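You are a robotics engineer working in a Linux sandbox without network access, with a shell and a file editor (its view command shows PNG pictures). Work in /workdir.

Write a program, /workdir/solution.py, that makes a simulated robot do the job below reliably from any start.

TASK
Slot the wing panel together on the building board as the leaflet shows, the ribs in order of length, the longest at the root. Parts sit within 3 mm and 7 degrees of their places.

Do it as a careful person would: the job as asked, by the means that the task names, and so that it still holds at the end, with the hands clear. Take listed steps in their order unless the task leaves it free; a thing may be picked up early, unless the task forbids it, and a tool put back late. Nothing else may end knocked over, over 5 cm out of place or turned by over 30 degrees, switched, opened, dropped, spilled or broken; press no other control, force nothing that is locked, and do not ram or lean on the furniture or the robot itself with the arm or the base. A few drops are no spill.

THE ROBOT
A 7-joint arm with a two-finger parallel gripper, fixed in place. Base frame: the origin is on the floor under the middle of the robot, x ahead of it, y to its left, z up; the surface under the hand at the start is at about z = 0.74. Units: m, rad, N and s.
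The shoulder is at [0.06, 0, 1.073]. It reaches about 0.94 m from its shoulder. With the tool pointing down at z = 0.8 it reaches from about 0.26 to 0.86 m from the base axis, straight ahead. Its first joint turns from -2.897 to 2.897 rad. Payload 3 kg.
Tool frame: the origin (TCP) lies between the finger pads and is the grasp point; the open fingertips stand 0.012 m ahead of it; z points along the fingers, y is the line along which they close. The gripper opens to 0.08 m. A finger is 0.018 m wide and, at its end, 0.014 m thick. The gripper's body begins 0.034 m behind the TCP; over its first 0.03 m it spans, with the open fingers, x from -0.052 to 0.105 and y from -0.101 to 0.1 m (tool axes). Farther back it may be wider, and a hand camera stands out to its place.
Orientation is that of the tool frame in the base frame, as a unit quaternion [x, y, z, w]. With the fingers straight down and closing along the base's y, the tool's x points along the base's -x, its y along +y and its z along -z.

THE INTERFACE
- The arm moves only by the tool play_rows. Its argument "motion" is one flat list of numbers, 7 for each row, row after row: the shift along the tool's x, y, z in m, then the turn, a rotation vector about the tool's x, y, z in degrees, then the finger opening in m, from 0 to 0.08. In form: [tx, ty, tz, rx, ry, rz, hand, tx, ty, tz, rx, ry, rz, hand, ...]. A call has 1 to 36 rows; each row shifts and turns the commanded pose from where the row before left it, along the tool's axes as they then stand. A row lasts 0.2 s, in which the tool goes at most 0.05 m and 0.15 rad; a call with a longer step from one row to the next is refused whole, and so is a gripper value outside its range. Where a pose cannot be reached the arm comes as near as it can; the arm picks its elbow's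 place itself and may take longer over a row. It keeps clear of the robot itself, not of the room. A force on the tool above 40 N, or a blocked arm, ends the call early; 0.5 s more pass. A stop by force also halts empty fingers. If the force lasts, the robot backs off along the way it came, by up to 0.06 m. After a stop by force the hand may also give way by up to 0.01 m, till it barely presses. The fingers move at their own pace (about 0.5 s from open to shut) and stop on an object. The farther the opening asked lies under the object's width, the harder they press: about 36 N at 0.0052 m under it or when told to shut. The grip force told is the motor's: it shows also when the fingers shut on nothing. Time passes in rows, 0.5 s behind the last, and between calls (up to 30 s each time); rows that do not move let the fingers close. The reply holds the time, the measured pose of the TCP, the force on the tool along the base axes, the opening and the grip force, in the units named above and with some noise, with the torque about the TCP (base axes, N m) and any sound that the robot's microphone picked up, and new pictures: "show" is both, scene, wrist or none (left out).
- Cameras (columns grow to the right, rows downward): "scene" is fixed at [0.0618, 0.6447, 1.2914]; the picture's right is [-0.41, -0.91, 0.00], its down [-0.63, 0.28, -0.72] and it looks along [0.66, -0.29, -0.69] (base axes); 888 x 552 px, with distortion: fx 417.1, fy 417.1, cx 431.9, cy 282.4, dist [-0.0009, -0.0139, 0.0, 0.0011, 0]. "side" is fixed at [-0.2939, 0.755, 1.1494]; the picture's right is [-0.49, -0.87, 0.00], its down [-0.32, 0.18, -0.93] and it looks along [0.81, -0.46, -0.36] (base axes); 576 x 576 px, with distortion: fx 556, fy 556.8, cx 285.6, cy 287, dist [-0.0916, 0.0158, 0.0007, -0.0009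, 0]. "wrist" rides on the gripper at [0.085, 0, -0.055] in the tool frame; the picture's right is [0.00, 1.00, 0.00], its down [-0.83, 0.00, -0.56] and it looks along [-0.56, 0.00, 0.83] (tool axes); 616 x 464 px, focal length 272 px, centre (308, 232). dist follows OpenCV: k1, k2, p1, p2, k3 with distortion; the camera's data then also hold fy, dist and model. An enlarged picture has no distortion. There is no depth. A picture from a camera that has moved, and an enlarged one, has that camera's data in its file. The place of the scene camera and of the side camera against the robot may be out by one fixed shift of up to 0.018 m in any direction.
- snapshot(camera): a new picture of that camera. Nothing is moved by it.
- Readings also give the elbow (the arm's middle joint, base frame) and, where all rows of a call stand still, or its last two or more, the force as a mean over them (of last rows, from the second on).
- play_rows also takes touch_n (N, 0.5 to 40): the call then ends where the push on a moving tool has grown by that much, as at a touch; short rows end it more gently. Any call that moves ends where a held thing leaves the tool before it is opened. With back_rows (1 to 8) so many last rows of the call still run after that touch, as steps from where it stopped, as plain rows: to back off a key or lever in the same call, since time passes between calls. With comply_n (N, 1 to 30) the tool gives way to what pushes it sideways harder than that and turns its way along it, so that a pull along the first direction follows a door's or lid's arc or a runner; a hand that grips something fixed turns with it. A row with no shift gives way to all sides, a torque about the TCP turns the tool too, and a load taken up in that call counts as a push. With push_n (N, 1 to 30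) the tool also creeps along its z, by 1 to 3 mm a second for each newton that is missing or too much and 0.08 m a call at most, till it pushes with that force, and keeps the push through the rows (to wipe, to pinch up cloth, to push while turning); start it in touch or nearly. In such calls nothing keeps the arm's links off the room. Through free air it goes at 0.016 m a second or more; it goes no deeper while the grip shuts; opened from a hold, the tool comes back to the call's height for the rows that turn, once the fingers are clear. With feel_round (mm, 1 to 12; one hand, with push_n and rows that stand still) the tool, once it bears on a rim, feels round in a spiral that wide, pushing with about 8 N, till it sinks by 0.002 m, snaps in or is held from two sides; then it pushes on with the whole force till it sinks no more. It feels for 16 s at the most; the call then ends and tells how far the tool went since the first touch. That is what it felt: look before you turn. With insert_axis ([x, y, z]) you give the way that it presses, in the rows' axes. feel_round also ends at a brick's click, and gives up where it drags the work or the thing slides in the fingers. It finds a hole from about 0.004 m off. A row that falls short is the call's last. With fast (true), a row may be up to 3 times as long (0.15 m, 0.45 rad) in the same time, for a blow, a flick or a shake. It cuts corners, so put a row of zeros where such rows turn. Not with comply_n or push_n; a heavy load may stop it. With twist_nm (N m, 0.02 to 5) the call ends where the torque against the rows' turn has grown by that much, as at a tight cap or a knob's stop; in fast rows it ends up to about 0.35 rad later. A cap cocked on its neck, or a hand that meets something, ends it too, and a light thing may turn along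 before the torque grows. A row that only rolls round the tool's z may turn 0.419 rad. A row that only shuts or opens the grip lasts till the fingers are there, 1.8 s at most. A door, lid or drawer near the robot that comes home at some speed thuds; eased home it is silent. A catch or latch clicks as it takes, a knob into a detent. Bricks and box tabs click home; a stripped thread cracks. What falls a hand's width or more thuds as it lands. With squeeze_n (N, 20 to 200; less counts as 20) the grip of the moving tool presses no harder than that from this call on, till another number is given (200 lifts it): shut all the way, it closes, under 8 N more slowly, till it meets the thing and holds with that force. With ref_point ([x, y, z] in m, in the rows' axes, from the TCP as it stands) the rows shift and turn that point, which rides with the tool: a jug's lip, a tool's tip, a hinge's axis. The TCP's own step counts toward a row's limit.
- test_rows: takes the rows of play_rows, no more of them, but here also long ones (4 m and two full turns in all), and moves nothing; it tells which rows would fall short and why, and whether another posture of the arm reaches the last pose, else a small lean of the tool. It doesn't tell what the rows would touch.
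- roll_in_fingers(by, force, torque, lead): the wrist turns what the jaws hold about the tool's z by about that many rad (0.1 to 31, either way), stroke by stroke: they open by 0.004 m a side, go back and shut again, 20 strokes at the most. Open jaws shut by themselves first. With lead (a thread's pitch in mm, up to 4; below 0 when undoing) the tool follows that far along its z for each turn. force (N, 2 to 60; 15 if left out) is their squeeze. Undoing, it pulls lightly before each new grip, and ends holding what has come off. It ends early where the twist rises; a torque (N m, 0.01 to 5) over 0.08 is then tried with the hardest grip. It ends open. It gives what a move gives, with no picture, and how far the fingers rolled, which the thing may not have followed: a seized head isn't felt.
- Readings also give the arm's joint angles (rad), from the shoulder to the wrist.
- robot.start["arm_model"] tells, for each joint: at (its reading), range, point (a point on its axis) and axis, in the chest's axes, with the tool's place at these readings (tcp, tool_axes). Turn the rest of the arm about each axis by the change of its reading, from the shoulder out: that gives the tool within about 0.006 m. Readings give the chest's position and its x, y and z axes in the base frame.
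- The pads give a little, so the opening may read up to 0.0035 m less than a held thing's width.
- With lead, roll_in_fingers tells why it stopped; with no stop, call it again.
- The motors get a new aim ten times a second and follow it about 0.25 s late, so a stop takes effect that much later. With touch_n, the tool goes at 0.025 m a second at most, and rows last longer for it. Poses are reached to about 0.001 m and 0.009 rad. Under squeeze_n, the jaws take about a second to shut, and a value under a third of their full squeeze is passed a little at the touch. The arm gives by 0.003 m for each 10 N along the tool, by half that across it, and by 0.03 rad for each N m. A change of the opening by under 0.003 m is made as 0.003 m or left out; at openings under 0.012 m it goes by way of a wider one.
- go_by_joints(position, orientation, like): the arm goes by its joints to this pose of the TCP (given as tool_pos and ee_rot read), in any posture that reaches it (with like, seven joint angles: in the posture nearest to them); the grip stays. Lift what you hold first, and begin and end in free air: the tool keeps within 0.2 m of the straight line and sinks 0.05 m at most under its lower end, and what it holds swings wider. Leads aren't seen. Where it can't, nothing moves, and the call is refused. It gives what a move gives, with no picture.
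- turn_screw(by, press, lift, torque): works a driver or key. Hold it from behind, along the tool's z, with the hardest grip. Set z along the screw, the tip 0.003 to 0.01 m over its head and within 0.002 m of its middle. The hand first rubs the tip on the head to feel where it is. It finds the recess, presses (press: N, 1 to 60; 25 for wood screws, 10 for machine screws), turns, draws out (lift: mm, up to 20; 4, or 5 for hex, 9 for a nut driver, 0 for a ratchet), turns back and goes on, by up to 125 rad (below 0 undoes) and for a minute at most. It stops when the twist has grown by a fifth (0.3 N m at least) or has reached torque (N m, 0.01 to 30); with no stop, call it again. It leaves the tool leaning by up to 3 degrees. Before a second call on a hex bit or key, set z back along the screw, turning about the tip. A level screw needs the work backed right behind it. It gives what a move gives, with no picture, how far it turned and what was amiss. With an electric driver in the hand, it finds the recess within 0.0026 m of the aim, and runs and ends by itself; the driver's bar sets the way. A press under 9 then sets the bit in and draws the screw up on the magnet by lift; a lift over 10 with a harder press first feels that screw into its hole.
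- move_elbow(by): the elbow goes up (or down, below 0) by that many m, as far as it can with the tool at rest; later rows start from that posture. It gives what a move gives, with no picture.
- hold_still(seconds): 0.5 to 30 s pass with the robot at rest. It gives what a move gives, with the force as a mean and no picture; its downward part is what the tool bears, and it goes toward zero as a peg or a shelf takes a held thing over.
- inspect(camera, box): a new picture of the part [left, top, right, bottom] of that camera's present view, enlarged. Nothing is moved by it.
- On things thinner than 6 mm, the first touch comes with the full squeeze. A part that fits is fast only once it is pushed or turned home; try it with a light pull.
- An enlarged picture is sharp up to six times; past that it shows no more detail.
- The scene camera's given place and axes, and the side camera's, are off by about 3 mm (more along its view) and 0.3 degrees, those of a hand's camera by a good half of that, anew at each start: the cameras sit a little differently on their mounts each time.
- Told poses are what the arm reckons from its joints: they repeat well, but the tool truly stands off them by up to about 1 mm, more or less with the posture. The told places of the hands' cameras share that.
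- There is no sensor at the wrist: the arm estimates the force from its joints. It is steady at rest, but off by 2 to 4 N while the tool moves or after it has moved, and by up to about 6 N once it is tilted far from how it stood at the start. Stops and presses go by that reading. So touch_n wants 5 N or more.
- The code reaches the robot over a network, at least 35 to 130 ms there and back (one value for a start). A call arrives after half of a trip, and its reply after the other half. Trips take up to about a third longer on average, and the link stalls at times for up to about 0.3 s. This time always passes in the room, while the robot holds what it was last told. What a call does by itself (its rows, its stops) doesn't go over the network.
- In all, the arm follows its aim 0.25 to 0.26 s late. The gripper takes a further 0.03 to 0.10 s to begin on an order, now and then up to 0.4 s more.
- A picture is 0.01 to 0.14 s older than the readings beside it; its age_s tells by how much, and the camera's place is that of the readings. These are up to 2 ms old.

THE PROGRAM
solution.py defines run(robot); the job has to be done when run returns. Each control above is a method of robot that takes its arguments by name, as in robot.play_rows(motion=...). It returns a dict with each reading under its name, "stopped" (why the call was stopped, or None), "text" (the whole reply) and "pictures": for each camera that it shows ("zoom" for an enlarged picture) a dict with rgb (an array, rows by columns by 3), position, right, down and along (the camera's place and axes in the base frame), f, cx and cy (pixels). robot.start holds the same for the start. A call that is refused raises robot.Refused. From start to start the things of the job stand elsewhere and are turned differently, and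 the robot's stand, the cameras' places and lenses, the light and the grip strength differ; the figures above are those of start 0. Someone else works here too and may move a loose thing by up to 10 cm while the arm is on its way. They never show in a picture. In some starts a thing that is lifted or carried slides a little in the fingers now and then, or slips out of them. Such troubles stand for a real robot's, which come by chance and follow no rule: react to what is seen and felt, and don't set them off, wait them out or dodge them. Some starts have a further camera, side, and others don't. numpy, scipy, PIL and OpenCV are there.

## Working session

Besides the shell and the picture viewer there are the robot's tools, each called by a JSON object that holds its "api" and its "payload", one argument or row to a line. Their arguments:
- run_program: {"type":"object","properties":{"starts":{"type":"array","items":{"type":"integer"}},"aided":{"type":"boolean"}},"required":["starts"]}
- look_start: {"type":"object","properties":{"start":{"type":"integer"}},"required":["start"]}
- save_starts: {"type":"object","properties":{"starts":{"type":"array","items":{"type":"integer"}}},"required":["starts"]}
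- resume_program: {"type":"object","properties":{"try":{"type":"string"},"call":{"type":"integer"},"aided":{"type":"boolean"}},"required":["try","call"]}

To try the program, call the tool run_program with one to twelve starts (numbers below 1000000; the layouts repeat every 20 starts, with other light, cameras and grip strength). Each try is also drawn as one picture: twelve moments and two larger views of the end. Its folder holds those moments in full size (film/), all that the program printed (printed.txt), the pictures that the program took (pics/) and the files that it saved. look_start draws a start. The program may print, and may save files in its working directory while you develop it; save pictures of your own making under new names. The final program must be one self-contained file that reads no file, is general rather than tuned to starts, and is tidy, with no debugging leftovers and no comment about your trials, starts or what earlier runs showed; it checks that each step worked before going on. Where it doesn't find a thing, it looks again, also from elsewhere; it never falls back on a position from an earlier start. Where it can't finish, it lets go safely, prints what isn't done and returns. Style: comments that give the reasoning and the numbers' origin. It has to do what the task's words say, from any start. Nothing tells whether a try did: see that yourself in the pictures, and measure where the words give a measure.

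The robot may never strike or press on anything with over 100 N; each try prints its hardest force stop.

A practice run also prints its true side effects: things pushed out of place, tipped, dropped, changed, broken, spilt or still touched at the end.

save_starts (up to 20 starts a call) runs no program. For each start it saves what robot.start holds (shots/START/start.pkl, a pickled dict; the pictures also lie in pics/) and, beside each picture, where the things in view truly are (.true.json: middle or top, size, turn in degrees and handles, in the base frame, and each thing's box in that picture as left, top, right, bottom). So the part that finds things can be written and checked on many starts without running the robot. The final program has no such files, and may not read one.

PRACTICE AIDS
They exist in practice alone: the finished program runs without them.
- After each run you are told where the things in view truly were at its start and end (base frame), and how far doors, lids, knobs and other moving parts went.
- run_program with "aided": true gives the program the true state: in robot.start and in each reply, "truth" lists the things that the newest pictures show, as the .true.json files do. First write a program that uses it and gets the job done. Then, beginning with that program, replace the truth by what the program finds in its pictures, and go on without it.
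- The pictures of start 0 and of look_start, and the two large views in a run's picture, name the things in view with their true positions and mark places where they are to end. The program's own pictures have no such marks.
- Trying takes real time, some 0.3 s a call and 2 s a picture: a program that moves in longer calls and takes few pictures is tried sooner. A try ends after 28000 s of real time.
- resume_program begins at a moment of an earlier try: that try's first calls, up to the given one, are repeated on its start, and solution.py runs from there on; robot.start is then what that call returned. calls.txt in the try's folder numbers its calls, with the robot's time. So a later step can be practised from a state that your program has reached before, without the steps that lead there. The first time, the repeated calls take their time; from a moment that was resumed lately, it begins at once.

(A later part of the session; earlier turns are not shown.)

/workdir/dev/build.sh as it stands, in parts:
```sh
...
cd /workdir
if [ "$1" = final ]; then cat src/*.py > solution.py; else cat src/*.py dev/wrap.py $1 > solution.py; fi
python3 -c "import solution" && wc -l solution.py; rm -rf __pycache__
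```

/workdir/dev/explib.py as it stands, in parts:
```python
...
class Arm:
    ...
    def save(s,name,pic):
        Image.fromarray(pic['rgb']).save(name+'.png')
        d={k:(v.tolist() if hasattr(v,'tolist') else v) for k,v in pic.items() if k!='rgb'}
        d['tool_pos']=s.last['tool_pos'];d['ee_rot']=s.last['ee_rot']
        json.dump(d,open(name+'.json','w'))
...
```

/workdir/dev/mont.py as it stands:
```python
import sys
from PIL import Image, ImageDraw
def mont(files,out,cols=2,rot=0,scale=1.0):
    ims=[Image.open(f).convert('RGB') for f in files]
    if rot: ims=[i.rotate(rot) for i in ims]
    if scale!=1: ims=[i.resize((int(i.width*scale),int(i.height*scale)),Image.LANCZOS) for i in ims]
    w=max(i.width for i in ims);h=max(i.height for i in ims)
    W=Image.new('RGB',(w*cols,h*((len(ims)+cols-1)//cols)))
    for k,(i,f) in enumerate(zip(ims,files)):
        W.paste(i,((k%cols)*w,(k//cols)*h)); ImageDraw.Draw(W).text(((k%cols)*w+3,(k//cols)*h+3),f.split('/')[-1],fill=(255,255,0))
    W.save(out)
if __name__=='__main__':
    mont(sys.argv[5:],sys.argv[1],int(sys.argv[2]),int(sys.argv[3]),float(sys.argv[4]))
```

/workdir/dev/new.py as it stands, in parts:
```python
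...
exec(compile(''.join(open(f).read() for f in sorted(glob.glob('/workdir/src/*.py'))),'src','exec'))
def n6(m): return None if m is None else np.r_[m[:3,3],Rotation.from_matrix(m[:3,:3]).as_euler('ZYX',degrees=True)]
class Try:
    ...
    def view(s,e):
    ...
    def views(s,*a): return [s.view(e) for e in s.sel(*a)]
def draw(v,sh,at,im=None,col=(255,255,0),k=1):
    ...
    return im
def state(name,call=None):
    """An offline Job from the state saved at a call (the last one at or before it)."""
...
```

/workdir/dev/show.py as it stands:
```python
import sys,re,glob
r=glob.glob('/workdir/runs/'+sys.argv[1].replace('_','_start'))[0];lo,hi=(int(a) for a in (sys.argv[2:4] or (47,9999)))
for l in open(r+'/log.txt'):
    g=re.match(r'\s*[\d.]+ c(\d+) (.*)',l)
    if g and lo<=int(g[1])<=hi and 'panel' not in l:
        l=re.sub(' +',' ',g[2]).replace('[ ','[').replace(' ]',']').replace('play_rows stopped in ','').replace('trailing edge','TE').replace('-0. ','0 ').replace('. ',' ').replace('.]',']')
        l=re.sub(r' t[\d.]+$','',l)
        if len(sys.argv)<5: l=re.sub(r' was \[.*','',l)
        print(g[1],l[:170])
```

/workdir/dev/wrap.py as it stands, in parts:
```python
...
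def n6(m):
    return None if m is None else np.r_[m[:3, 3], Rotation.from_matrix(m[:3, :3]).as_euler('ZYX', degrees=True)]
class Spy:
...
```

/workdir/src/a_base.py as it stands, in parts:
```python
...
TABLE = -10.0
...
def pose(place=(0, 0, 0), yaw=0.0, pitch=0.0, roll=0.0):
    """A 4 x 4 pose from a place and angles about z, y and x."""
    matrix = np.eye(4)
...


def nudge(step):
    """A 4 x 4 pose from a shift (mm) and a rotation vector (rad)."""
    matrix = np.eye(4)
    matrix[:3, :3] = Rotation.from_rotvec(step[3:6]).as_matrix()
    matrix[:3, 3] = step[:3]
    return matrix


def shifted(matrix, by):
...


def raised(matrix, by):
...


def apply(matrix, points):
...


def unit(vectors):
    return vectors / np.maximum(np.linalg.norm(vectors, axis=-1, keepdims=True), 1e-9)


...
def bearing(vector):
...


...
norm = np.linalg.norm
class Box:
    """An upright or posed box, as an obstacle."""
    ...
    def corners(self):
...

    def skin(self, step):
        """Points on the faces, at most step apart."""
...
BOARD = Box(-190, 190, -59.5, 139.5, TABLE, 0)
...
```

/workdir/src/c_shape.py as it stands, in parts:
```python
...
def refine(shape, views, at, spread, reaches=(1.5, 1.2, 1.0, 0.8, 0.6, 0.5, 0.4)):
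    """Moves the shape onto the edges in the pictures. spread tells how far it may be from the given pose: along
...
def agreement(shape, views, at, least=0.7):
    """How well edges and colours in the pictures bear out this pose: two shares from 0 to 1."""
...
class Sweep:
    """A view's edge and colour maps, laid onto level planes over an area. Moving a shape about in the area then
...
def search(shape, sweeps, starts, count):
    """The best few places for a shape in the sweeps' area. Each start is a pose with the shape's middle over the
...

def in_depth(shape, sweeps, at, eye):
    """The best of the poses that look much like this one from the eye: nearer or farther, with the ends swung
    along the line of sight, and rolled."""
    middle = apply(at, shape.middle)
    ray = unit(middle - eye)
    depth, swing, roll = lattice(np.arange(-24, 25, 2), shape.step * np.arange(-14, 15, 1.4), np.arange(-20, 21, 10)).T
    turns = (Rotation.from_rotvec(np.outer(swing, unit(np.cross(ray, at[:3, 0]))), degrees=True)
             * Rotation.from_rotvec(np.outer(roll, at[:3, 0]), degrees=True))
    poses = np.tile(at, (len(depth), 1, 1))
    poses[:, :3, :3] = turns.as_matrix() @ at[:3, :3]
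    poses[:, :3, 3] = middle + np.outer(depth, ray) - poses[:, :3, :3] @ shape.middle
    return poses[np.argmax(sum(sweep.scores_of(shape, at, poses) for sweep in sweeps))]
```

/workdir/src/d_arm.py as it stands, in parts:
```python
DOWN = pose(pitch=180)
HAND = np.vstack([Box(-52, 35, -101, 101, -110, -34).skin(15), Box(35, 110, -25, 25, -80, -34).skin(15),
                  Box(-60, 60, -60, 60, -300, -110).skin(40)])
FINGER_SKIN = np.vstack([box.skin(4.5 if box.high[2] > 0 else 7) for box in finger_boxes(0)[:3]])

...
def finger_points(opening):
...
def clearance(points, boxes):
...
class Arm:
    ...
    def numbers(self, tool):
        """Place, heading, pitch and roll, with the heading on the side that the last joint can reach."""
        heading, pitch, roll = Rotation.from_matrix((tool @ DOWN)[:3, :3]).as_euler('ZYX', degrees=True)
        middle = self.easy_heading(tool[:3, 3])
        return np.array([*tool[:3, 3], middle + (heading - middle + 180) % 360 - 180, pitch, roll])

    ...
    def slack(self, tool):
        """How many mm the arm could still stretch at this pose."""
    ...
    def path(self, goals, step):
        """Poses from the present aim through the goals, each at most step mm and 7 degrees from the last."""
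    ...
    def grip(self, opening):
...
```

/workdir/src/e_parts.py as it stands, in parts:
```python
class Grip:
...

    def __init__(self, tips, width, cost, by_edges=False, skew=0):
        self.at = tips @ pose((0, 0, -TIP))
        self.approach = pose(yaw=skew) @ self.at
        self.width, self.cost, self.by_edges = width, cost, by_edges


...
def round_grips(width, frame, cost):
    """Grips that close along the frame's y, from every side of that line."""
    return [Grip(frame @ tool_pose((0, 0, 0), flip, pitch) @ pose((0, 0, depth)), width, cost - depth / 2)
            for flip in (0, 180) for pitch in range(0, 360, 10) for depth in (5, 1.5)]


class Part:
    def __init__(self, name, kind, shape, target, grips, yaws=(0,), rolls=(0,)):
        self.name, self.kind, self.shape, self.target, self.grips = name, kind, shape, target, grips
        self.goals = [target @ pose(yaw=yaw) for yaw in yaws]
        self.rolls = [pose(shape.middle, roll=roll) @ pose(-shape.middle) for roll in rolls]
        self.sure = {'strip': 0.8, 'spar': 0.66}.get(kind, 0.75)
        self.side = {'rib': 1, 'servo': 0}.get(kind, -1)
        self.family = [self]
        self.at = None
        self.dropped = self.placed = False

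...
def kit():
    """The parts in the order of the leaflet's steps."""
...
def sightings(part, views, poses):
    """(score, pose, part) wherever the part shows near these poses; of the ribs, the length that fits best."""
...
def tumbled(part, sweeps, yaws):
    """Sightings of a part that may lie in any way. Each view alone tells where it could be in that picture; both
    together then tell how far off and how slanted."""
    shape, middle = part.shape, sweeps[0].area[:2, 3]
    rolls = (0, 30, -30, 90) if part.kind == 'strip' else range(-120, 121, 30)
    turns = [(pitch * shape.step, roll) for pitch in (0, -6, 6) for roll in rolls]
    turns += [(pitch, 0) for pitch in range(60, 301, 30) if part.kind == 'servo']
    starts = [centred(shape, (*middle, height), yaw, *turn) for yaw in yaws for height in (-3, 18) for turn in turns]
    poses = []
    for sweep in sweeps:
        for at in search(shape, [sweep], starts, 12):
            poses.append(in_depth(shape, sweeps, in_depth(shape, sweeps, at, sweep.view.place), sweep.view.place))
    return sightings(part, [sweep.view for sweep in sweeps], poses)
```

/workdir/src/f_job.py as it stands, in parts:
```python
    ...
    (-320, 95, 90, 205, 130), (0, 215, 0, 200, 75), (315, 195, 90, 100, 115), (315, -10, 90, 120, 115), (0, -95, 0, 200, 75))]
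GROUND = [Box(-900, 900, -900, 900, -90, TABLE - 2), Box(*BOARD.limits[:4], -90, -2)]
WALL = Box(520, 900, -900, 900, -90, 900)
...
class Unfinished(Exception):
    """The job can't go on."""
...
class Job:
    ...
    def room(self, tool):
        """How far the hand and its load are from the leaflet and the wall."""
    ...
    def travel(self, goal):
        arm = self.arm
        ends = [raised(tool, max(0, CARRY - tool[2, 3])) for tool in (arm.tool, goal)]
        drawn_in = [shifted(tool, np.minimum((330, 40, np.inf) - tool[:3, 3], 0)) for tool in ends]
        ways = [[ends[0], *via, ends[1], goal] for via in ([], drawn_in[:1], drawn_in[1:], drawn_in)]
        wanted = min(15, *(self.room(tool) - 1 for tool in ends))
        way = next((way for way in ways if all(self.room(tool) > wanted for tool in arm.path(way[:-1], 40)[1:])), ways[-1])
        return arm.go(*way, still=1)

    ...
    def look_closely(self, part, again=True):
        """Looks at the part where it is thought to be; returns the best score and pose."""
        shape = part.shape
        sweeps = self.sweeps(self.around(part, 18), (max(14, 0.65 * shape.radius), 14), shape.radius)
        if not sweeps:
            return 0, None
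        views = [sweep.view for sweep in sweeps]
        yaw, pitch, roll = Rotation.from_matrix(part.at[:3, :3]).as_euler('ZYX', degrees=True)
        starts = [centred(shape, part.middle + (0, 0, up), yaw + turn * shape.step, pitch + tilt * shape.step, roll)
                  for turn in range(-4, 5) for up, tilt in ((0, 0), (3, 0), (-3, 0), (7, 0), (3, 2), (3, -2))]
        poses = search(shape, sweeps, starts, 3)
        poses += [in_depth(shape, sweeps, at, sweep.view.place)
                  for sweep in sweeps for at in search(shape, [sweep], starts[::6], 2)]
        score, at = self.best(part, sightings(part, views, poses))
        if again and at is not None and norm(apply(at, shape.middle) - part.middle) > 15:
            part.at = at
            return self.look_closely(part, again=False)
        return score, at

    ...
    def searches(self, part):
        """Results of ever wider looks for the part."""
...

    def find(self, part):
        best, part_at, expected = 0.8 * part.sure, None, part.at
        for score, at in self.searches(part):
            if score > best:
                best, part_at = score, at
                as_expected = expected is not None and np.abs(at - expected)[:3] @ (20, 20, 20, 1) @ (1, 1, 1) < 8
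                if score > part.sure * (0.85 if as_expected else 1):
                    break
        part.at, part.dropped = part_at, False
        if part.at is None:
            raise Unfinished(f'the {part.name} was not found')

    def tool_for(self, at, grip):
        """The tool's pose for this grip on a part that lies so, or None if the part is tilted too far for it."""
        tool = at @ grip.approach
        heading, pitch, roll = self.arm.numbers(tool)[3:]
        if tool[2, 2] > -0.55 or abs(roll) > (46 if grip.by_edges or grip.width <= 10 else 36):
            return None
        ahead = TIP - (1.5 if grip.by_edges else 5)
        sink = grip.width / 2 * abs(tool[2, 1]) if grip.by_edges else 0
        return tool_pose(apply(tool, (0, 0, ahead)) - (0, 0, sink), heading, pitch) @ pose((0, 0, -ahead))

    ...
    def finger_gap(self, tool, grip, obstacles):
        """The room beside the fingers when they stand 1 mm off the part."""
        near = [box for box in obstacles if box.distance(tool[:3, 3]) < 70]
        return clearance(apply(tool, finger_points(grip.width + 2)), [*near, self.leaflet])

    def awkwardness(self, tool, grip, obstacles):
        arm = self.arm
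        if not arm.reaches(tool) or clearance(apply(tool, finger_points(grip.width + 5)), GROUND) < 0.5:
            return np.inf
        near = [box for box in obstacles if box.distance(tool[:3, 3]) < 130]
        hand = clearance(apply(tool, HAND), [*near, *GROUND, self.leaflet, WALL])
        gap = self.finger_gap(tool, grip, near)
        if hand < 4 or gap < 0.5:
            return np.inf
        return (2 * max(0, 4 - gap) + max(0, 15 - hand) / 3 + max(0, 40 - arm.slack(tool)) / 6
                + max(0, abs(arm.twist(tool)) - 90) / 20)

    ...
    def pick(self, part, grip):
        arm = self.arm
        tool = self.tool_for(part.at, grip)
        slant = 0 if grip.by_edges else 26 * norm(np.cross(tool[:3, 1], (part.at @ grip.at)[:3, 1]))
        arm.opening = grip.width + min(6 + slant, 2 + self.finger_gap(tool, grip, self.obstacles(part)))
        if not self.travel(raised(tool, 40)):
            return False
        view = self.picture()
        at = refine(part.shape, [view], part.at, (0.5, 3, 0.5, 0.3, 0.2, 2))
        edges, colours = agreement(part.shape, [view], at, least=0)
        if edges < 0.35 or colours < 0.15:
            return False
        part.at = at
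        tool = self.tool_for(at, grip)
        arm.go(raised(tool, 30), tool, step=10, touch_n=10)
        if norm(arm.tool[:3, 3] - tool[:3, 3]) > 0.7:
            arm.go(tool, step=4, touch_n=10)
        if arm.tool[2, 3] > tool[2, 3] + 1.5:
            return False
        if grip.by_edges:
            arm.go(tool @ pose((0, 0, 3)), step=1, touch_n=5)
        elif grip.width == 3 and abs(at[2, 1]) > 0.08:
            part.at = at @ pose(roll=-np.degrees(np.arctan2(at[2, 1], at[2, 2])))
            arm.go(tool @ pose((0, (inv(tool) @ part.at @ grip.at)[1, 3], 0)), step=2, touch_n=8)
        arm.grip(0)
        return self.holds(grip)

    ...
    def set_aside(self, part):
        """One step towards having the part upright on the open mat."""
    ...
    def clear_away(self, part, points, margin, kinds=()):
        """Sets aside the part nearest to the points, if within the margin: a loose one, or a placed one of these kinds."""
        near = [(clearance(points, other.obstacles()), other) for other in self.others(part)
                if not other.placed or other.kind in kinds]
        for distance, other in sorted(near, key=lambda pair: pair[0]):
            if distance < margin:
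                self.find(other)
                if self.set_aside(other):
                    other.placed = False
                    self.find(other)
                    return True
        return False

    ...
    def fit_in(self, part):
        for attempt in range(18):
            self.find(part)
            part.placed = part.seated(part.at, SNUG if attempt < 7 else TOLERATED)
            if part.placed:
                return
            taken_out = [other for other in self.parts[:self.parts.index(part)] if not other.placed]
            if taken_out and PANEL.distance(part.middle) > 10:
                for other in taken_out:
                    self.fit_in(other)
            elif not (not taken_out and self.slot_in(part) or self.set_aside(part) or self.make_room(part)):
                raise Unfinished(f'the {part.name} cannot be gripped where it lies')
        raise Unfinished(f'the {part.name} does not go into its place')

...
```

{"api": "run_program", "payload": {
  "starts": [2,6,7,8]
}}

```text
start 2: the program ran to its end; ended at 1125 s after 551 calls; force stops 0; side effects: none; picture: runs/025_start2/film.png
truly, at the start (base frame, m): main spar middle [0.219, 0.671, 0.754], turned 46.0 degrees; low spar middle [0.249, 0.637, 0.755], turned 50.0 degrees; trailing edge middle [0.331, 0.552, 0.752], turned 47.0 degrees; leading edge middle [0.296, 0.585, 0.753], turned 45.0 degrees; carbon spar middle [0.271, 0.61, 0.751], turned 45.0 degrees; wing rib middle [0.649, 0.111, 0.759], turned 45.0 degrees; wing rib middle [0.756, 0.247, 0.759], turned 45.0 degrees; wing rib middle [0.594, 0.154, 0.759], turned 41.0 degrees; wing rib middle [0.779, 0.213, 0.759], turned 45.0 degrees; wing rib middle [0.667, 0.073, 0.759], turned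 45.0 degrees; wing rib middle [0.608, 0.127, 0.759], turned 45.0 degrees; wing rib middle [0.715, 0.263, 0.759], turned 45.0 degrees; wing servo middle [0.468, 0.524, 0.755], turned -118.0 degrees; wing servo middle [0.895, 0.225, 0.755], turned 73.0 degrees
truly, at the end (base frame, m): main spar middle [0.416, 0.324, 0.759], turned -45.0 degrees; low spar middle [0.442, 0.35, 0.757], turned -45.0 degrees; trailing edge middle [0.486, 0.393, 0.754], turned 127.0 degrees; leading edge middle [0.296, 0.585, 0.753], turned 45.0 degrees; carbon spar middle [0.271, 0.61, 0.751], turned 45.0 degrees; wing rib middle [0.334, 0.454, 0.763], turned 45.0 degrees; wing rib middle [0.367, 0.416, 0.763], turned 45.0 degrees; wing rib middle [0.4, 0.379, 0.763], turned 45.0 degrees; wing rib middle [0.433, 0.341, 0.763], turned 45.0 degrees; wing rib middle [0.466, 0.303, 0.763], turned 45.0 degrees; wing rib middle [0.498, 0.265, 0.763], turned 45.0 degrees; wing rib middle [0.532, 0.228, 0.763], turned 45.0 degrees; wing servo middle [0.556, 0.466, 0.755], turned -135.0 degrees; wing servo middle [0.895, 0.225, 0.755], turned 73.0 degrees; blue paint tin middle [0.989, 0.352, 0.767], turned 171.0 degrees; wing leaflet middle [0.717, 0.56, 0.873], turned -47.0 degrees
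the servo 1 does not go into its place
Stopped: the servo 1 does not go into its place. Not in place: servo 1, servo 2, leading edge, carbon spar

start 6: the program ran to its end; ended at 527 s after 174 calls; force stops 0; side effects: none; picture: runs/025_start6/film.png
truly, at the start (base frame, m): main spar middle [0.259, 0.622, 0.757], turned 45.0 degrees; low spar middle [0.282, 0.599, 0.755], turned 45.0 degrees; trailing edge middle [0.36, 0.521, 0.752], turned 45.0 degrees; leading edge middle [0.332, 0.549, 0.753], turned 45.0 degrees; carbon spar middle [0.306, 0.575, 0.751], turned 45.0 degrees; wing rib middle [0.684, 0.076, 0.759], turned 45.0 degrees; wing rib middle [0.791, 0.211, 0.759], turned 45.0 degrees; wing rib middle [0.622, 0.127, 0.759], turned 45.0 degrees; wing rib middle [0.814, 0.178, 0.759], turned 45.0 degrees; wing rib middle [0.702, 0.038, 0.759], turned 45.0 degrees; wing rib middle [0.643, 0.092, 0.759], turned 45.0 degrees; wing rib middle [0.75, 0.227, 0.759], turned 45.0 degrees; wing servo middle [0.491, 0.551, 0.755], turned 163.0 degrees; wing servo middle [0.899, 0.178, 0.755], turned 10.0 degrees; orange propeller middle [0.049, 0.593, 0.747], turned -45.0 degrees; white propeller middle [0.016, 0.561, 0.747], turned -45.0 degrees
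truly, at the end (base frame, m): main spar middle [0.299, 0.561, 0.755], turned 51.0 degrees; low spar middle [0.282, 0.599, 0.755], turned 45.0 degrees; trailing edge middle [0.521, 0.359, 0.754], turned 127.0 degrees; leading edge middle [0.366, 0.204, 0.745], turned 135.0 degrees; carbon spar middle [0.306, 0.575, 0.751], turned 45.0 degrees; wing rib middle [0.684, 0.076, 0.759], turned 45.0 degrees; wing rib middle [0.791, 0.211, 0.759], turned 45.0 degrees; wing rib middle [0.622, 0.127, 0.759], turned 45.0 degrees; wing rib middle [0.814, 0.178, 0.759], turned 45.0 degrees; wing rib middle [0.702, 0.038, 0.759], turned 45.0 degrees; wing rib middle [0.643, 0.092, 0.759], turned 45.0 degrees; wing rib middle [0.75, 0.227, 0.759], turned 45.0 degrees; wing servo middle [0.491, 0.551, 0.755], turned 163.0 degrees; wing servo middle [0.899, 0.178, 0.755], turned 10.0 degrees
the carbon spar was not found
Stopped: the carbon spar was not found. Not in place: brown spar, pale spar, rib 1, rib 2, rib 3, rib 4, rib 5, rib 6, rib 7, servo 1, servo 2, leading edge, carbon spar

start 7: the program ran to its end; ended at 1509 s after 680 calls; force stops 1, the hardest at 40 N; side effects: none; picture: runs/025_start7/film.png
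truly, at the start (base frame, m): main spar middle [0.228, 0.668, 0.755], turned 48.0 degrees; low spar middle [0.282, 0.67, 0.755], turned 45.0 degrees; trailing edge middle [0.36, 0.592, 0.752], turned 45.0 degrees; leading edge middle [0.343, 0.619, 0.753], turned 45.0 degrees; carbon spar middle [0.306, 0.646, 0.751], turned 45.0 degrees; wing rib middle [0.684, 0.147, 0.759], turned 45.0 degrees; wing rib middle [0.791, 0.282, 0.759], turned 45.0 degrees; wing rib middle [0.622, 0.198, 0.759], turned 45.0 degrees; wing rib middle [0.814, 0.249, 0.759], turned 45.0 degrees; wing rib middle [0.702, 0.108, 0.759], turned 45.0 degrees; wing rib middle [0.643, 0.162, 0.759], turned 45.0 degrees; wing rib middle [0.75, 0.298, 0.759], turned 45.0 degrees; wing servo middle [0.558, 0.488, 0.755], turned -50.0 degrees; wing servo middle [0.634, 0.434, 0.755], turned 74.0 degrees
truly, at the end (base frame, m): main spar middle [0.451, 0.359, 0.759], turned 135.0 degrees; low spar middle [0.477, 0.384, 0.757], turned 135.0 degrees; trailing edge middle [0.521, 0.429, 0.754], turned 127.0 degrees; leading edge middle [0.343, 0.619, 0.753], turned 45.0 degrees; carbon spar middle [0.306, 0.646, 0.751], turned 45.0 degrees; wing rib middle [0.37, 0.489, 0.763], turned 45.0 degrees; wing rib middle [0.403, 0.451, 0.763], turned 46.0 degrees; wing rib middle [0.416, 0.225, 0.753], turned 135.0 degrees; wing rib middle [0.469, 0.376, 0.763], turned 45.0 degrees; wing rib middle [0.502, 0.338, 0.763], turned 46.0 degrees; wing rib middle [0.535, 0.3, 0.763], turned 46.0 degrees; wing rib middle [0.567, 0.263, 0.763], turned 45.0 degrees; wing servo middle [0.286, 0.331, 0.755], turned -101.0 degrees; wing servo middle [0.634, 0.434, 0.755], turned 74.0 degrees; wing leaflet middle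 [0.715, 0.609, 0.873], turned -41.0 degrees
solution.py:1468: UserWarning: Gimbal lock detected. Setting third angle to zero since it is not possible to uniquely determine all angles.
  r = f(s, *a, **k); _TAG[0] = old
solution.py:670: UserWarning: Gimbal lock detected. Setting third angle to zero since it is not possible to uniquely determine all angles.
  return self.slack(tool) > spare and abs(self.twist(tool)) < 150 and norm((wrist - self.shoulder)[:2]) > 250
solution.py:1469: UserWarning: Gimbal lock detected. Setting third angle to zero since it is not possible to uniquely determine all angles.
  after(s, r, time.process_time() - t, *a, **k); return r
the servo 1 does not go into its place
Stopped: the servo 1 does not go into its place. Not in place: rib 3, servo 1, servo 2, leading edge, carbon spar

start 8: the program ran to its end; ended at 1299 s after 585 calls; force stops 0; side effects: none; picture: runs/025_start8/film.png
truly, at the start (base frame, m): main spar middle [0.259, 0.693, 0.757], turned 45.0 degrees; low spar middle [0.282, 0.67, 0.755], turned 45.0 degrees; trailing edge middle [0.389, 0.616, 0.752], turned 43.0 degrees; leading edge middle [0.332, 0.62, 0.753], turned 45.0 degrees; carbon spar middle [0.306, 0.646, 0.751], turned 45.0 degrees; wing rib middle [0.684, 0.147, 0.759], turned 45.0 degrees; wing rib middle [0.791, 0.282, 0.759], turned 45.0 degrees; wing rib middle [0.622, 0.198, 0.759], turned 45.0 degrees; wing rib middle [0.814, 0.249, 0.759], turned 45.0 degrees; wing rib middle [0.702, 0.108, 0.759], turned 45.0 degrees; wing rib middle [0.643, 0.162, 0.759], turned 45.0 degrees; wing rib middle [0.75, 0.298, 0.759], turned 45.0 degrees; wing servo middle [0.69, 0.338, 0.755], turned -108.0 degrees; wing servo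 middle [0.667, 0.42, 0.755], turned 91.0 degrees
truly, at the end (base frame, m): main spar middle [0.451, 0.36, 0.759], turned 135.0 degrees; low spar middle [0.476, 0.385, 0.757], turned 135.0 degrees; trailing edge middle [0.521, 0.429, 0.754], turned 127.0 degrees; leading edge middle [0.332, 0.62, 0.753], turned 45.0 degrees; carbon spar middle [0.306, 0.646, 0.751], turned 45.0 degrees; wing rib middle [0.369, 0.49, 0.763], turned 45.0 degrees; wing rib middle [0.402, 0.452, 0.763], turned 45.0 degrees; wing rib middle [0.435, 0.415, 0.763], turned 44.0 degrees; wing rib middle [0.468, 0.376, 0.763], turned 45.0 degrees; wing rib middle [0.501, 0.338, 0.763], turned 45.0 degrees; wing rib middle [0.534, 0.301, 0.763], turned 45.0 degrees; wing rib middle [0.566, 0.263, 0.763], turned 44.0 degrees; wing servo middle [0.293, 0.428, 0.756], turned 45.0 degrees; wing servo middle [0.411, 0.426, 0.766], turned -45.0 degrees; battery deck middle [0.207, 0.745, 0.748], turned -45.0 degrees; orange propeller middle [0.049, 0.664, 0.747], turned -45.0 degrees
solution.py:1468: UserWarning: Gimbal lock detected. Setting third angle to zero since it is not possible to uniquely determine all angles.
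  r = f(s, *a, **k); _TAG[0] = old
solution.py:670: UserWarning: Gimbal lock detected. Setting third angle to zero since it is not possible to uniquely determine all angles.
  return self.slack(tool) > spare and abs(self.twist(tool)) < 150 and norm((wrist - self.shoulder)[:2]) > 250
n raised
    return shifted(matrix, (0, 0, by))
  File "solution.py", line 29, in shifted
    matrix = matrix.copy()
             ^^^^^^^^^^^
AttributeError: 'NoneType' object has no attribute 'copy'
```

```bash
cd /workdir; python3 dev/drops.py 025 | cut -c1-700
```

```text
== 025_start2 
 c78 DROP brown 93[-64 27 2 162 0 91] P <park> servo 2 117[-1 199 -10 0 0 0] P s <stand> brown 108[56 144 -10 0 0 0] P OK
 c172 DROP pale 109[-239 82 7 119 -2 -86] P s <stand> pale 91[55 -66 -10 0 0 -8] P OK
 c239 DROP w0 rib 1 115[301 -19 -4 91 0 0] P OK
 c326 DROP rib 4 133[65 41 14 86 7 0] P OK **FAILED c550 the servo 1 does not go into its place
== 025_start6 
 c80 DROP brown 81[-303 85 7 100 1 85] P <park> LE 111[0 -120 -10 -180 0 1] ?0 w0 w0 ?0 w0 w0 w0 w0 w0 w0 **FAILED c173 the carbon spar was not found
== 025_start7 
 c80 DROP w0 brown 76[-118 20 4 152 -2 -1] P OK
 c127 DROP pale 100[-77 56 1 161 0 90] P s <stand> pale 78[0 -67 -10 180 0 18] P OK
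 c236 DROP rib 3 110[235 -20 -4 90 0 0] P OK
 c339 DROP rib 7 122[219 114 -9 92 0 69] s <steepen> rib 7 111[234 114 -10 91 0 0] PF PF P OK
 c420 DROP ?0 w0 ?52 w0 w0 servo 1 107[-60 173 -4 -76 0 -90] P F40@470 <park> servo 1 108[-14 -120 -4 -90 0 -90] PF <prop_up> servo 1 108[-14 -120 -4 -90 0 -90] P c496 SLIP <prop_up> servo 1 103[-103 -105 -4 -25 0 -87] P <prop_up> servo 1 102[-159 -80 -6 -1 0 -57] P <prop_up> servo 1 122[24 -71 -8 0 1 -31] P c553 DROP servo 1 81[-48 -4 42 68 0 -133] PF <park> servo 1 80[-48 -5 43 66 0 -133] PF <park> servo 1 80[-48 -4 43 66 0 -134] PF <park> servo 1 81[-48 -4 43 67 0 -134] PF <park> servo 1 82[-48 -4 43 68 1 -133] PF <park> servo 1 75[-47 -4 43 68 2 -145] PF <park> servo 1 77[-46 3 41 71 14 -128] PF <park> servo 1 80[-47 -5 44 68 1 -128] PF <park> servo 1 78[-48 -4 42 68 0 -127] PF <park> se
== 025_start8 
 c79 DROP brown 82[1 3 4 179 -2 -2] P OK
 c118 DROP pale 86[-237 83 7 110 -2 93] P s <stand> pale 66[0 -76 -12 180 0 20] s <draw_out> pale 98[-82 -78 -9 180 0 84] P s <stand> pale 76[-12 -66 -11 180 0 8] P OK
 c224 DROP rib 1 108[315 -20 -5 90 0 0] P OK
 c285 DROP w0 rib 3 121[47 -3 21 90 6 90] P s <stand> ?0 rib 3 101[28 -63 -10 -179 0 0] P OK
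 c449 DROP servo 1 112[83 170 -10 -153 0 0] P c468 DROP servo 1 105[-8 96 15 -132 -4 -79] P <prop_up> servo 1 96[-162 -77 -10 -5 0 -9] P OK
 c527 DROP servo 2 111[144 114 6 50 0 91] P <park> servo 2 109[-14 -119 -4 90 0 90] P <prop_up> servo 2 118[-160 -71 -7 -180 0 34] PF
 AttributeError: 'NoneType' object has no attribute 'copy'
```

```bash
cd /workdir; python3 dev/show.py 025_2 425 480 | cut -c1-120 | head -24; echo; python3 dev/show.py 025_7 460 580 | grep -v "None\|False" | cut -c1-125 | head -48
```

```text
429 close servo 1 True 106 [408.7 268.8 -9.4 -151.7 -0.7 -0.3] 106
429  plan None
429  plan [4.5 0 19.4 0 40 0] 13 [-140 200 -10 180 0 0]
430  TEXT out of reach, approached as far as the arm can: row 6 (row 6: the arm is stretched; short by 0.006 m and 0.087
430  PICKFAIL [408.7 268.8 -9.4 -151.7 -0.7 -0.3] w19.4 [-83.9 -46 204.7]
432  TEXT out of reach, approached as far as the arm can: row 2 (row 2: the arm is stretched; short by 0.013 m and 0.0 r
432 STAND park servo 1 True
436 close servo 1 True 107 [408.6 269 -10 -151.7 -0.8 -0.3] 107
436  plan None
436  plan [4.5 0 19.4 0 40 0] 13 [-140 200 -10 180 0 0]
437  TEXT out of reach, approached as far as the arm can: row 6 (row 6: the arm is stretched; short by 0.006 m and 0.087
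437  PICKFAIL [408.6 269 -10 -151.7 -0.8 -0.3] w19.6 [-83.8 -45.3 205.8]
439  TEXT out of reach, approached as far as the arm can: row 2 (row 2: the arm is stretched; short by 0.013 m and 0.0 r
439 STAND park servo 1 True
443 close servo 1 True 105 [408.3 268.6 -8.6 -151.6 -0.5 -0.5] 105
443  plan None
443  plan [4.5 0 19.4 0 40 0] 13 [-140 200 -10 180 0 0]
444  TEXT out of reach, approached as far as the arm can: row 6 (row 6: the arm is stretched; short by 0.005 m and 0.07 
444  PICKFAIL [408.3 268.6 -8.6 -151.6 -0.5 -0.5] w19.6 [-83.1 -45.6 202.5]
446  TEXT out of reach, approached as far as the arm can: row 2 (row 2: the arm is stretched; short by 0.013 m and 0.0 r
446 STAND park servo 1 True
450 close servo 1 True 107 [408.9 269 -9.5 -151.8 -0.3 -0.3] 107
450  plan None
450  plan [4.5 0 19.4 0 40 0] 13 [-140 200 -10 180 0 0]

462 close servo 1 True 107 [-60 173.2 -3.7 -75.9 0.1 -90.2] 107
462 WIDE servo 1 [0 215] 200.0 107
462  plan [2.8 -6.9 14.8 170 0 -90] 29.6 [-14.8 -120 -3.5 -90 0 -90]
466  pick [-59.6 173 -3.3 -75.8 -0.2 -90.1] w29.6 [-0.2 0.5 -0.4]
470  STOP row 10: the force on the tool passed its limit at 40 N (the readings are from after the stop) [0.2 -122.7 3.5] [0.2
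473 STAND park servo 1 True
478 close servo 1 True 108 [-14.1 -119.8 -3.6 -89.9 -0.1 -89.8] 108 58 55
478  plan [0 -6.6 13.4 -90 70 -0] 42 [-160 -70.6 -7.3 0 0 -25]
481  stop row 6: touch [-0.6 -120.1 4.3] [0.5 -0.6 1.1] w47.6
482  PICKFAIL [-14.5 -119.6 -4 -89.9 -0.1 -90.2] w47.3 [0.3 -0.2 1.7]
484 STAND prop_up servo 1 True
490 close servo 1 True 108 [-14.2 -119.8 -3.9 -89.8 0 -89.8] 108 54
490  plan [0 -6.9 12.2 -90 80 -0] 42 [-160 -72.3 -6.3 0 0 -35]
494  pick [-14.3 -119.9 -4 -89.8 -0.2 -90.2] w41.1 [0.2 0.2 0.5]
496  STOP row 17: the held thing left the tool [-110.2 -86.4 72] [-0.4 -0.5 0.2] w0.0
498 STAND prop_up servo 1 True
510 close servo 1 True 103 [-102.6 -104.7 -3.9 -24.6 0.3 -87.3] 103 67
510 WIDE servo 1 [-107.2 -80.7] 55 103
510  plan [0 -7 11 -90 90 0] 42 [-160 -74.6 -5.4 0 0 -45]
515  pick [-102.8 -105.1 -5.3 -24.6 0.9 -87.6] w41.1 [0.1 0.6 0.5]
522 STAND prop_up servo 1 True
527 close servo 1 True 102 [-159.4 -79.6 -5.9 -0.8 -0.2 -57.2] 102
527  plan [0 -7.7 28 90 -40 -0] 28 [25 -70.6 -7.3 0 0 -25]
532  pick [-159.4 -81.2 -3.2 -0.8 -0.7 -57.2] w28.6 [0.5 -0.1 -0.1]
536  stop row 11: touch [24.4 -66.2 23.2] [-0.9 0 1.6] w28.6
539 STAND prop_up servo 1 True
544 close servo 1 True 122 [24.4 -70.9 -7.5 0.5 0.6 -31.3] 122 122
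544  plan [0 0 25 0 0 0] 13 [-75 18 1 90 0 0]
550  pick [24.6 -71.6 -6.8 0.7 0.6 -32] w12.0 [-0.3 -7.8 1]
553 DROP at [-60.9 6 72.2]
564 close servo 1 True 81 [-48.4 -4.5 42.1 67.5 -0.4 -133.2] 81 79 69
564 WIDE servo 1 [-60.7 6.2] 55 81
564  plan [0 -9.9 7.4 -90 -70 -180] 42 [154.8 -120 -3.5 90 0 -90]
566  PICKFAIL [-48.4 -4.5 42.1 67.5 -0.4 -133.2] w46.8 [0.6 0.4 39.7]
568 STAND park servo 1 True
572 close servo 1 True 80 [-48.3 -4.6 42.6 66.4 -0.2 -133.3] 80 78 74
572  plan [0 -9.9 7.4 -90 -70 -180] 42 [154.8 -120 -3.5 90 0 -90]
574  PICKFAIL [-48.3 -4.6 42.6 66.4 -0.2 -133.3] w46.8 [-0.8 0.2 40.3]
576 STAND park servo 1 True
580 close servo 1 True 80 [-48 -4.5 42.8 66.1 0.3 -133.5] 80 73 60
580  plan [0 -9.9 7.4 -90 -70 -180] 42 [154.8 -120 -3.5 90 0 -90]
```

```bash
cd /workdir; python3 - <<'E'
from dev.ed import sub
sub('a','''def nudge(step):''','''def angles(matrix):
    """Yaw, pitch and roll of a pose."""
    return np.degrees([np.arctan2(matrix[1, 0], matrix[0, 0]), np.arctan2(-matrix[2, 0], np.hypot(*matrix[:2, 0])),
                       np.arctan2(matrix[2, 1], matrix[2, 2])])


def nudge(step):''')
sub('d',"Rotation.from_matrix((tool @ DOWN)[:3, :3]).as_euler('ZYX', degrees=True)","angles(tool @ DOWN)")
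sub('f',"Rotation.from_matrix(part.at[:3, :3]).as_euler('ZYX', degrees=True)","angles(part.at)")
sub('f',"pose(roll=-np.degrees(np.arctan2(at[2, 1], at[2, 2])))","pose(roll=-angles(at)[2])")
sub('d',"box.skin(4.5 if box.high[2] > 0 else 7)","box.skin(3.8)")
sub('f',"""        way = next((way for way in ways if all(self.room(tool) > wanted for tool in arm.path(way[:-1], 40)[1:])), ways[-1])
""","""        open_ways = (way for way in ways if all(self.room(tool) > wanted and arm.slack(tool) > 5
                                                for tool in arm.path(way[:-1], 40)[1:]))
        way = next(open_ways, ways[-1])
""")
sub('e',"by_edges=False, skew=0):","by_edges=False, skew=0, floor_gap=-1.5):")
sub('e',"self.width, self.cost, self.by_edges = width, cost, by_edges","self.width, self.cost, self.by_edges, self.floor_gap = width, cost, by_edges, floor_gap")
sub('e',"width, cost - depth / 2)\n            for flip in (0, 180) for pitch in range(0, 360, 10) for depth in (5, 1.5)]","width, cost - depth / 2, floor_gap=1)\n            for flip in (0, 180) for pitch in range(0, 360, 10) for depth in (5, 3, 1)]")
sub('f',"GROUND = [Box(-900, 900, -900, 900, -90, TABLE - 2), Box(*BOARD.limits[:4], -90, -2)]","GROUND = [Box(-900, 900, -900, 900, -90, TABLE), Box(*BOARD.limits[:4], -90, 0)]")
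sub('f',"GROUND) < 0.5:","GROUND) < grip.floor_gap:")
sub('f',"""        hand = clearance(apply(tool, HAND), [*near, *GROUND, self.leaflet, WALL])
""","""        hand = apply(tool, HAND)
        hand = min(clearance(hand, near) - 5, clearance(hand, [*GROUND, self.leaflet, WALL]))
""")
sub('f',"if hand < 4 or gap < 0.5:","if hand < 3 or gap < 0.5:")
sub('f',"return clearance(apply(tool, finger_points(grip.width + 2)), [*near, self.leaflet])","return clearance(apply(raised(tool, 1.5 * grip.by_edges), finger_points(grip.width + 2)), [*near, self.leaflet])")
sub('f',"""        if edges < 0.35 or colours < 0.15:
            return False
        part.at = at
        tool = self.tool_for(at, grip)
""","""        if edges > 0.35 and colours > 0.15 and self.tool_for(at, grip) is not None:
            part.at = at
        elif part.missed_at is None or not alike(part.missed_at, part.at):
            part.missed_at = part.at
            return False
        at, tool = part.at, self.tool_for(part.at, grip)
""")
sub('e',"        self.at = None\n","        self.at = self.missed_at = None\n")
sub('a','''def unit(vectors):''','''def alike(one, other):
    """Whether two poses agree within about 4 mm and 6 degrees."""
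    return bool((np.abs(one - other) < (0.1, 0.1, 0.1, 4)).all())


def unit(vectors):''')
s=open('src/f_job.py').read()
i,j=s.index('    def find(self, part)'),s.index('    def tool_for(self')
s=s[:i]+'''    def find(self, part):
        best, found, before = 0.8 * part.sure, None, part.at
        for score, at in self.searches(part):
            if score > best:
                best, found = score, at
                if score > part.sure * (0.85 if before is not None and alike(at, before) else 1):
                    break
        part.at, part.dropped = before if found is None else found, False
        return found is not None

'''+s[j:]
open('src/f_job.py','w').write(s)
sub('f',"""            if distance < margin:
                self.find(other)
                if self.set_aside(other):
                    other.placed = False
                    self.find(other)
                    return True
""","""            if distance < margin and self.find(other) and self.set_aside(other):
                other.placed = False
                self.find(other)
                return True
""")
sub('f',"""            self.find(part)
            part.placed = part.seated""","""            if not self.find(part):
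                raise Unfinished(f'the {part.name} was not found')
            part.placed = part.seated""")
sub('f','range(18)','range(24)')
for w in ('dev/wrap.py','dev/new.py'):
    s=open(w).read().replace("Rotation.from_matrix(m[:3, :3]).as_euler('ZYX', degrees=True)","angles(m)").replace("Rotation.from_matrix(m[:3,:3]).as_euler('ZYX',degrees=True)","angles(m)");open(w,'w').write(s)
E
cat > /tmp/t.py <<'E'
from dev.new import *
T=Try('025_7');p=kit()[10];v=T.views('pick',564,567)[0];at=pose((-48.4,-4.5,42.1),67.5,-.4,-133.2)
b=refine(p.shape,[v],at,(0.5,3,0.5,0.3,0.2,2));print(agreement(p.shape,[v],b,least=0),n6(b))
V=T.views('look_cl',560,564)
Image.fromarray(np.hstack([draw(v,p.shape,b)[150:464,150:470]]+[draw(u,p.shape,at)[75:389,130:490] for u in V[-2:]])).save('/tmp/m.png')
E
python3 /tmp/t.py
```

```text
(np.float64(0.2721717798402001), np.float32(0.71839225)) [ -47.7   -5.2   41.7   66.2    0.9 -133.2]
```

View /tmp/m.png

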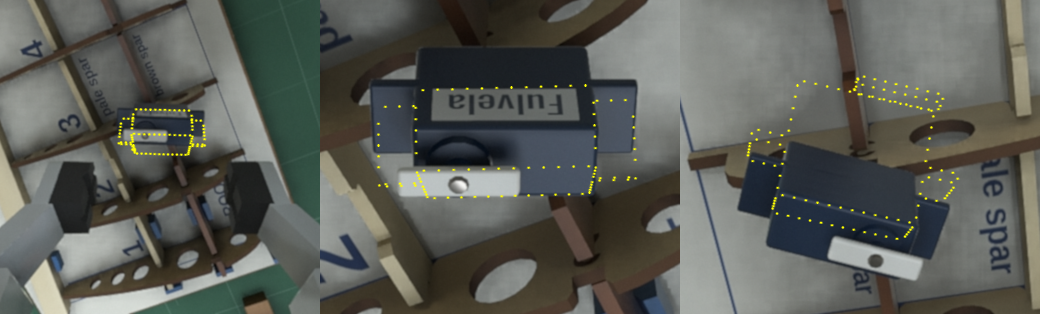

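```bash
cd /workdir; python3 - <<'E'
from dev.ed import sub
sub('c','''def in_depth(''','''def attitudes(shape, sweep, starts, count):
    """The best few of the starts, each at its best place, leaving out those that are much like a better one."""
    ranked = []
    for start in starts:
        scores = sweep.scores(shape, start)
        peak = np.array(np.unravel_index(scores.argmax(), scores.shape))
        ranked.append((scores.max(), shifted(start, sweep.area[:3, :2] @ (Sweep.CELL * (peak - sweep.half)))))
    chosen = []
    for _, at in sorted(ranked, key=lambda entry: -entry[0]):
        if len(chosen) < count and all(np.abs(at - other)[:3, :3].max() > 0.4 or norm((at - other)[:2] @ np.r_[shape.middle, 1]) > 15
                                       for other in chosen):
            chosen.append(at)
    return chosen


def in_depth(''')
sub('e',"for at in search(shape, [sweep], starts, 12):","for at in attitudes(shape, sweep, starts, 16):")
sub('e',"{'strip': 0.8, 'spar': 0.66}.get(kind, 0.75)","{'strip': 0.8, 'spar': 0.66, 'rib': 0.75, 'servo': 0.92}[kind]")
sub('f',"""        score, at = self.best(part, sightings(part, views, poses))
""","""        found = sightings(part, views, poses)
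        if self.best(part, found)[0] < part.sure + 0.1:
            found += tumbled(part, sweeps, yaw + 1.5 * shape.step * (np.arange(55) if part.kind == 'servo' else np.arange(-3, 4)))
        score, at = self.best(part, found)
""")
E
cat > /tmp/t.py <<'E'
from dev.new import *
def sweeps(j,p,V,half):
    def f(region,h,m):
        return [Sweep(v,pose(region.corners().mean(0)*(1,1,0),bearing(region.at[:3,0])),h,m) for v in V]
    j.sweeps=f
for name,call,k,at in (('025_7',564,10,(-48.4,-4.5,42.1,67.5,-.4,-133.2)),('024_4',381,10,(-71,21,24,101,0,-138)),('024_1',386,10,(-9,60,6,101,1,-91)),('024_2',799,11,(41,63,6,82,0,-90)),('025_8',0,2,(0,-66,-10,180,0,25)),('025_6',0,1,(-303,85,7,100,1,85))):
    T=Try(name);j,_=state(name,call or 130);p=j.parts[k];p.at=pose(at[:3],*at[3:])
    if name=='025_8': call=int([l for l in open(T.dir+'/log.txt') if 'close pale spar True 66' in l][0].split()[1][1:])
    if name=='025_6': call=int([l for l in open(T.dir+'/log.txt') if 'close brown spar True 81' in l][0].split()[1][1:])
    V=[T.view(e) for e in T.sel('look_cl',0,call)[-2:]];sweeps(j,p,V,0);t=time.time()
    s,a=j.look_closely(p,again=False);print(name,'%.2f'%s,n6(a),'%.0f s'%(time.time()-t))
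E
python3 /tmp/t.py
```

```text
025_7 1.20 [-48.8  -3.7  26.8  65.6  -1.8   1.8] 9 s
024_4 1.10 [ -71.    20.9   24.4  101.1   -0.4 -137.9] 0 s
024_1 1.05 [-32.3  56.2   5.8 100.2   0.2  88.7] 8 s
024_2 1.08 [ 40.6  63.4   6.4  81.6   0.3 -90.3] 0 s
025_8 0.95 [  0.2 -79.2  -8.3 180.    0.1  88.1] 5 s
025_6 0.81 [-303.3   85.3    6.7   99.5    1.    84.9] 1 s
```

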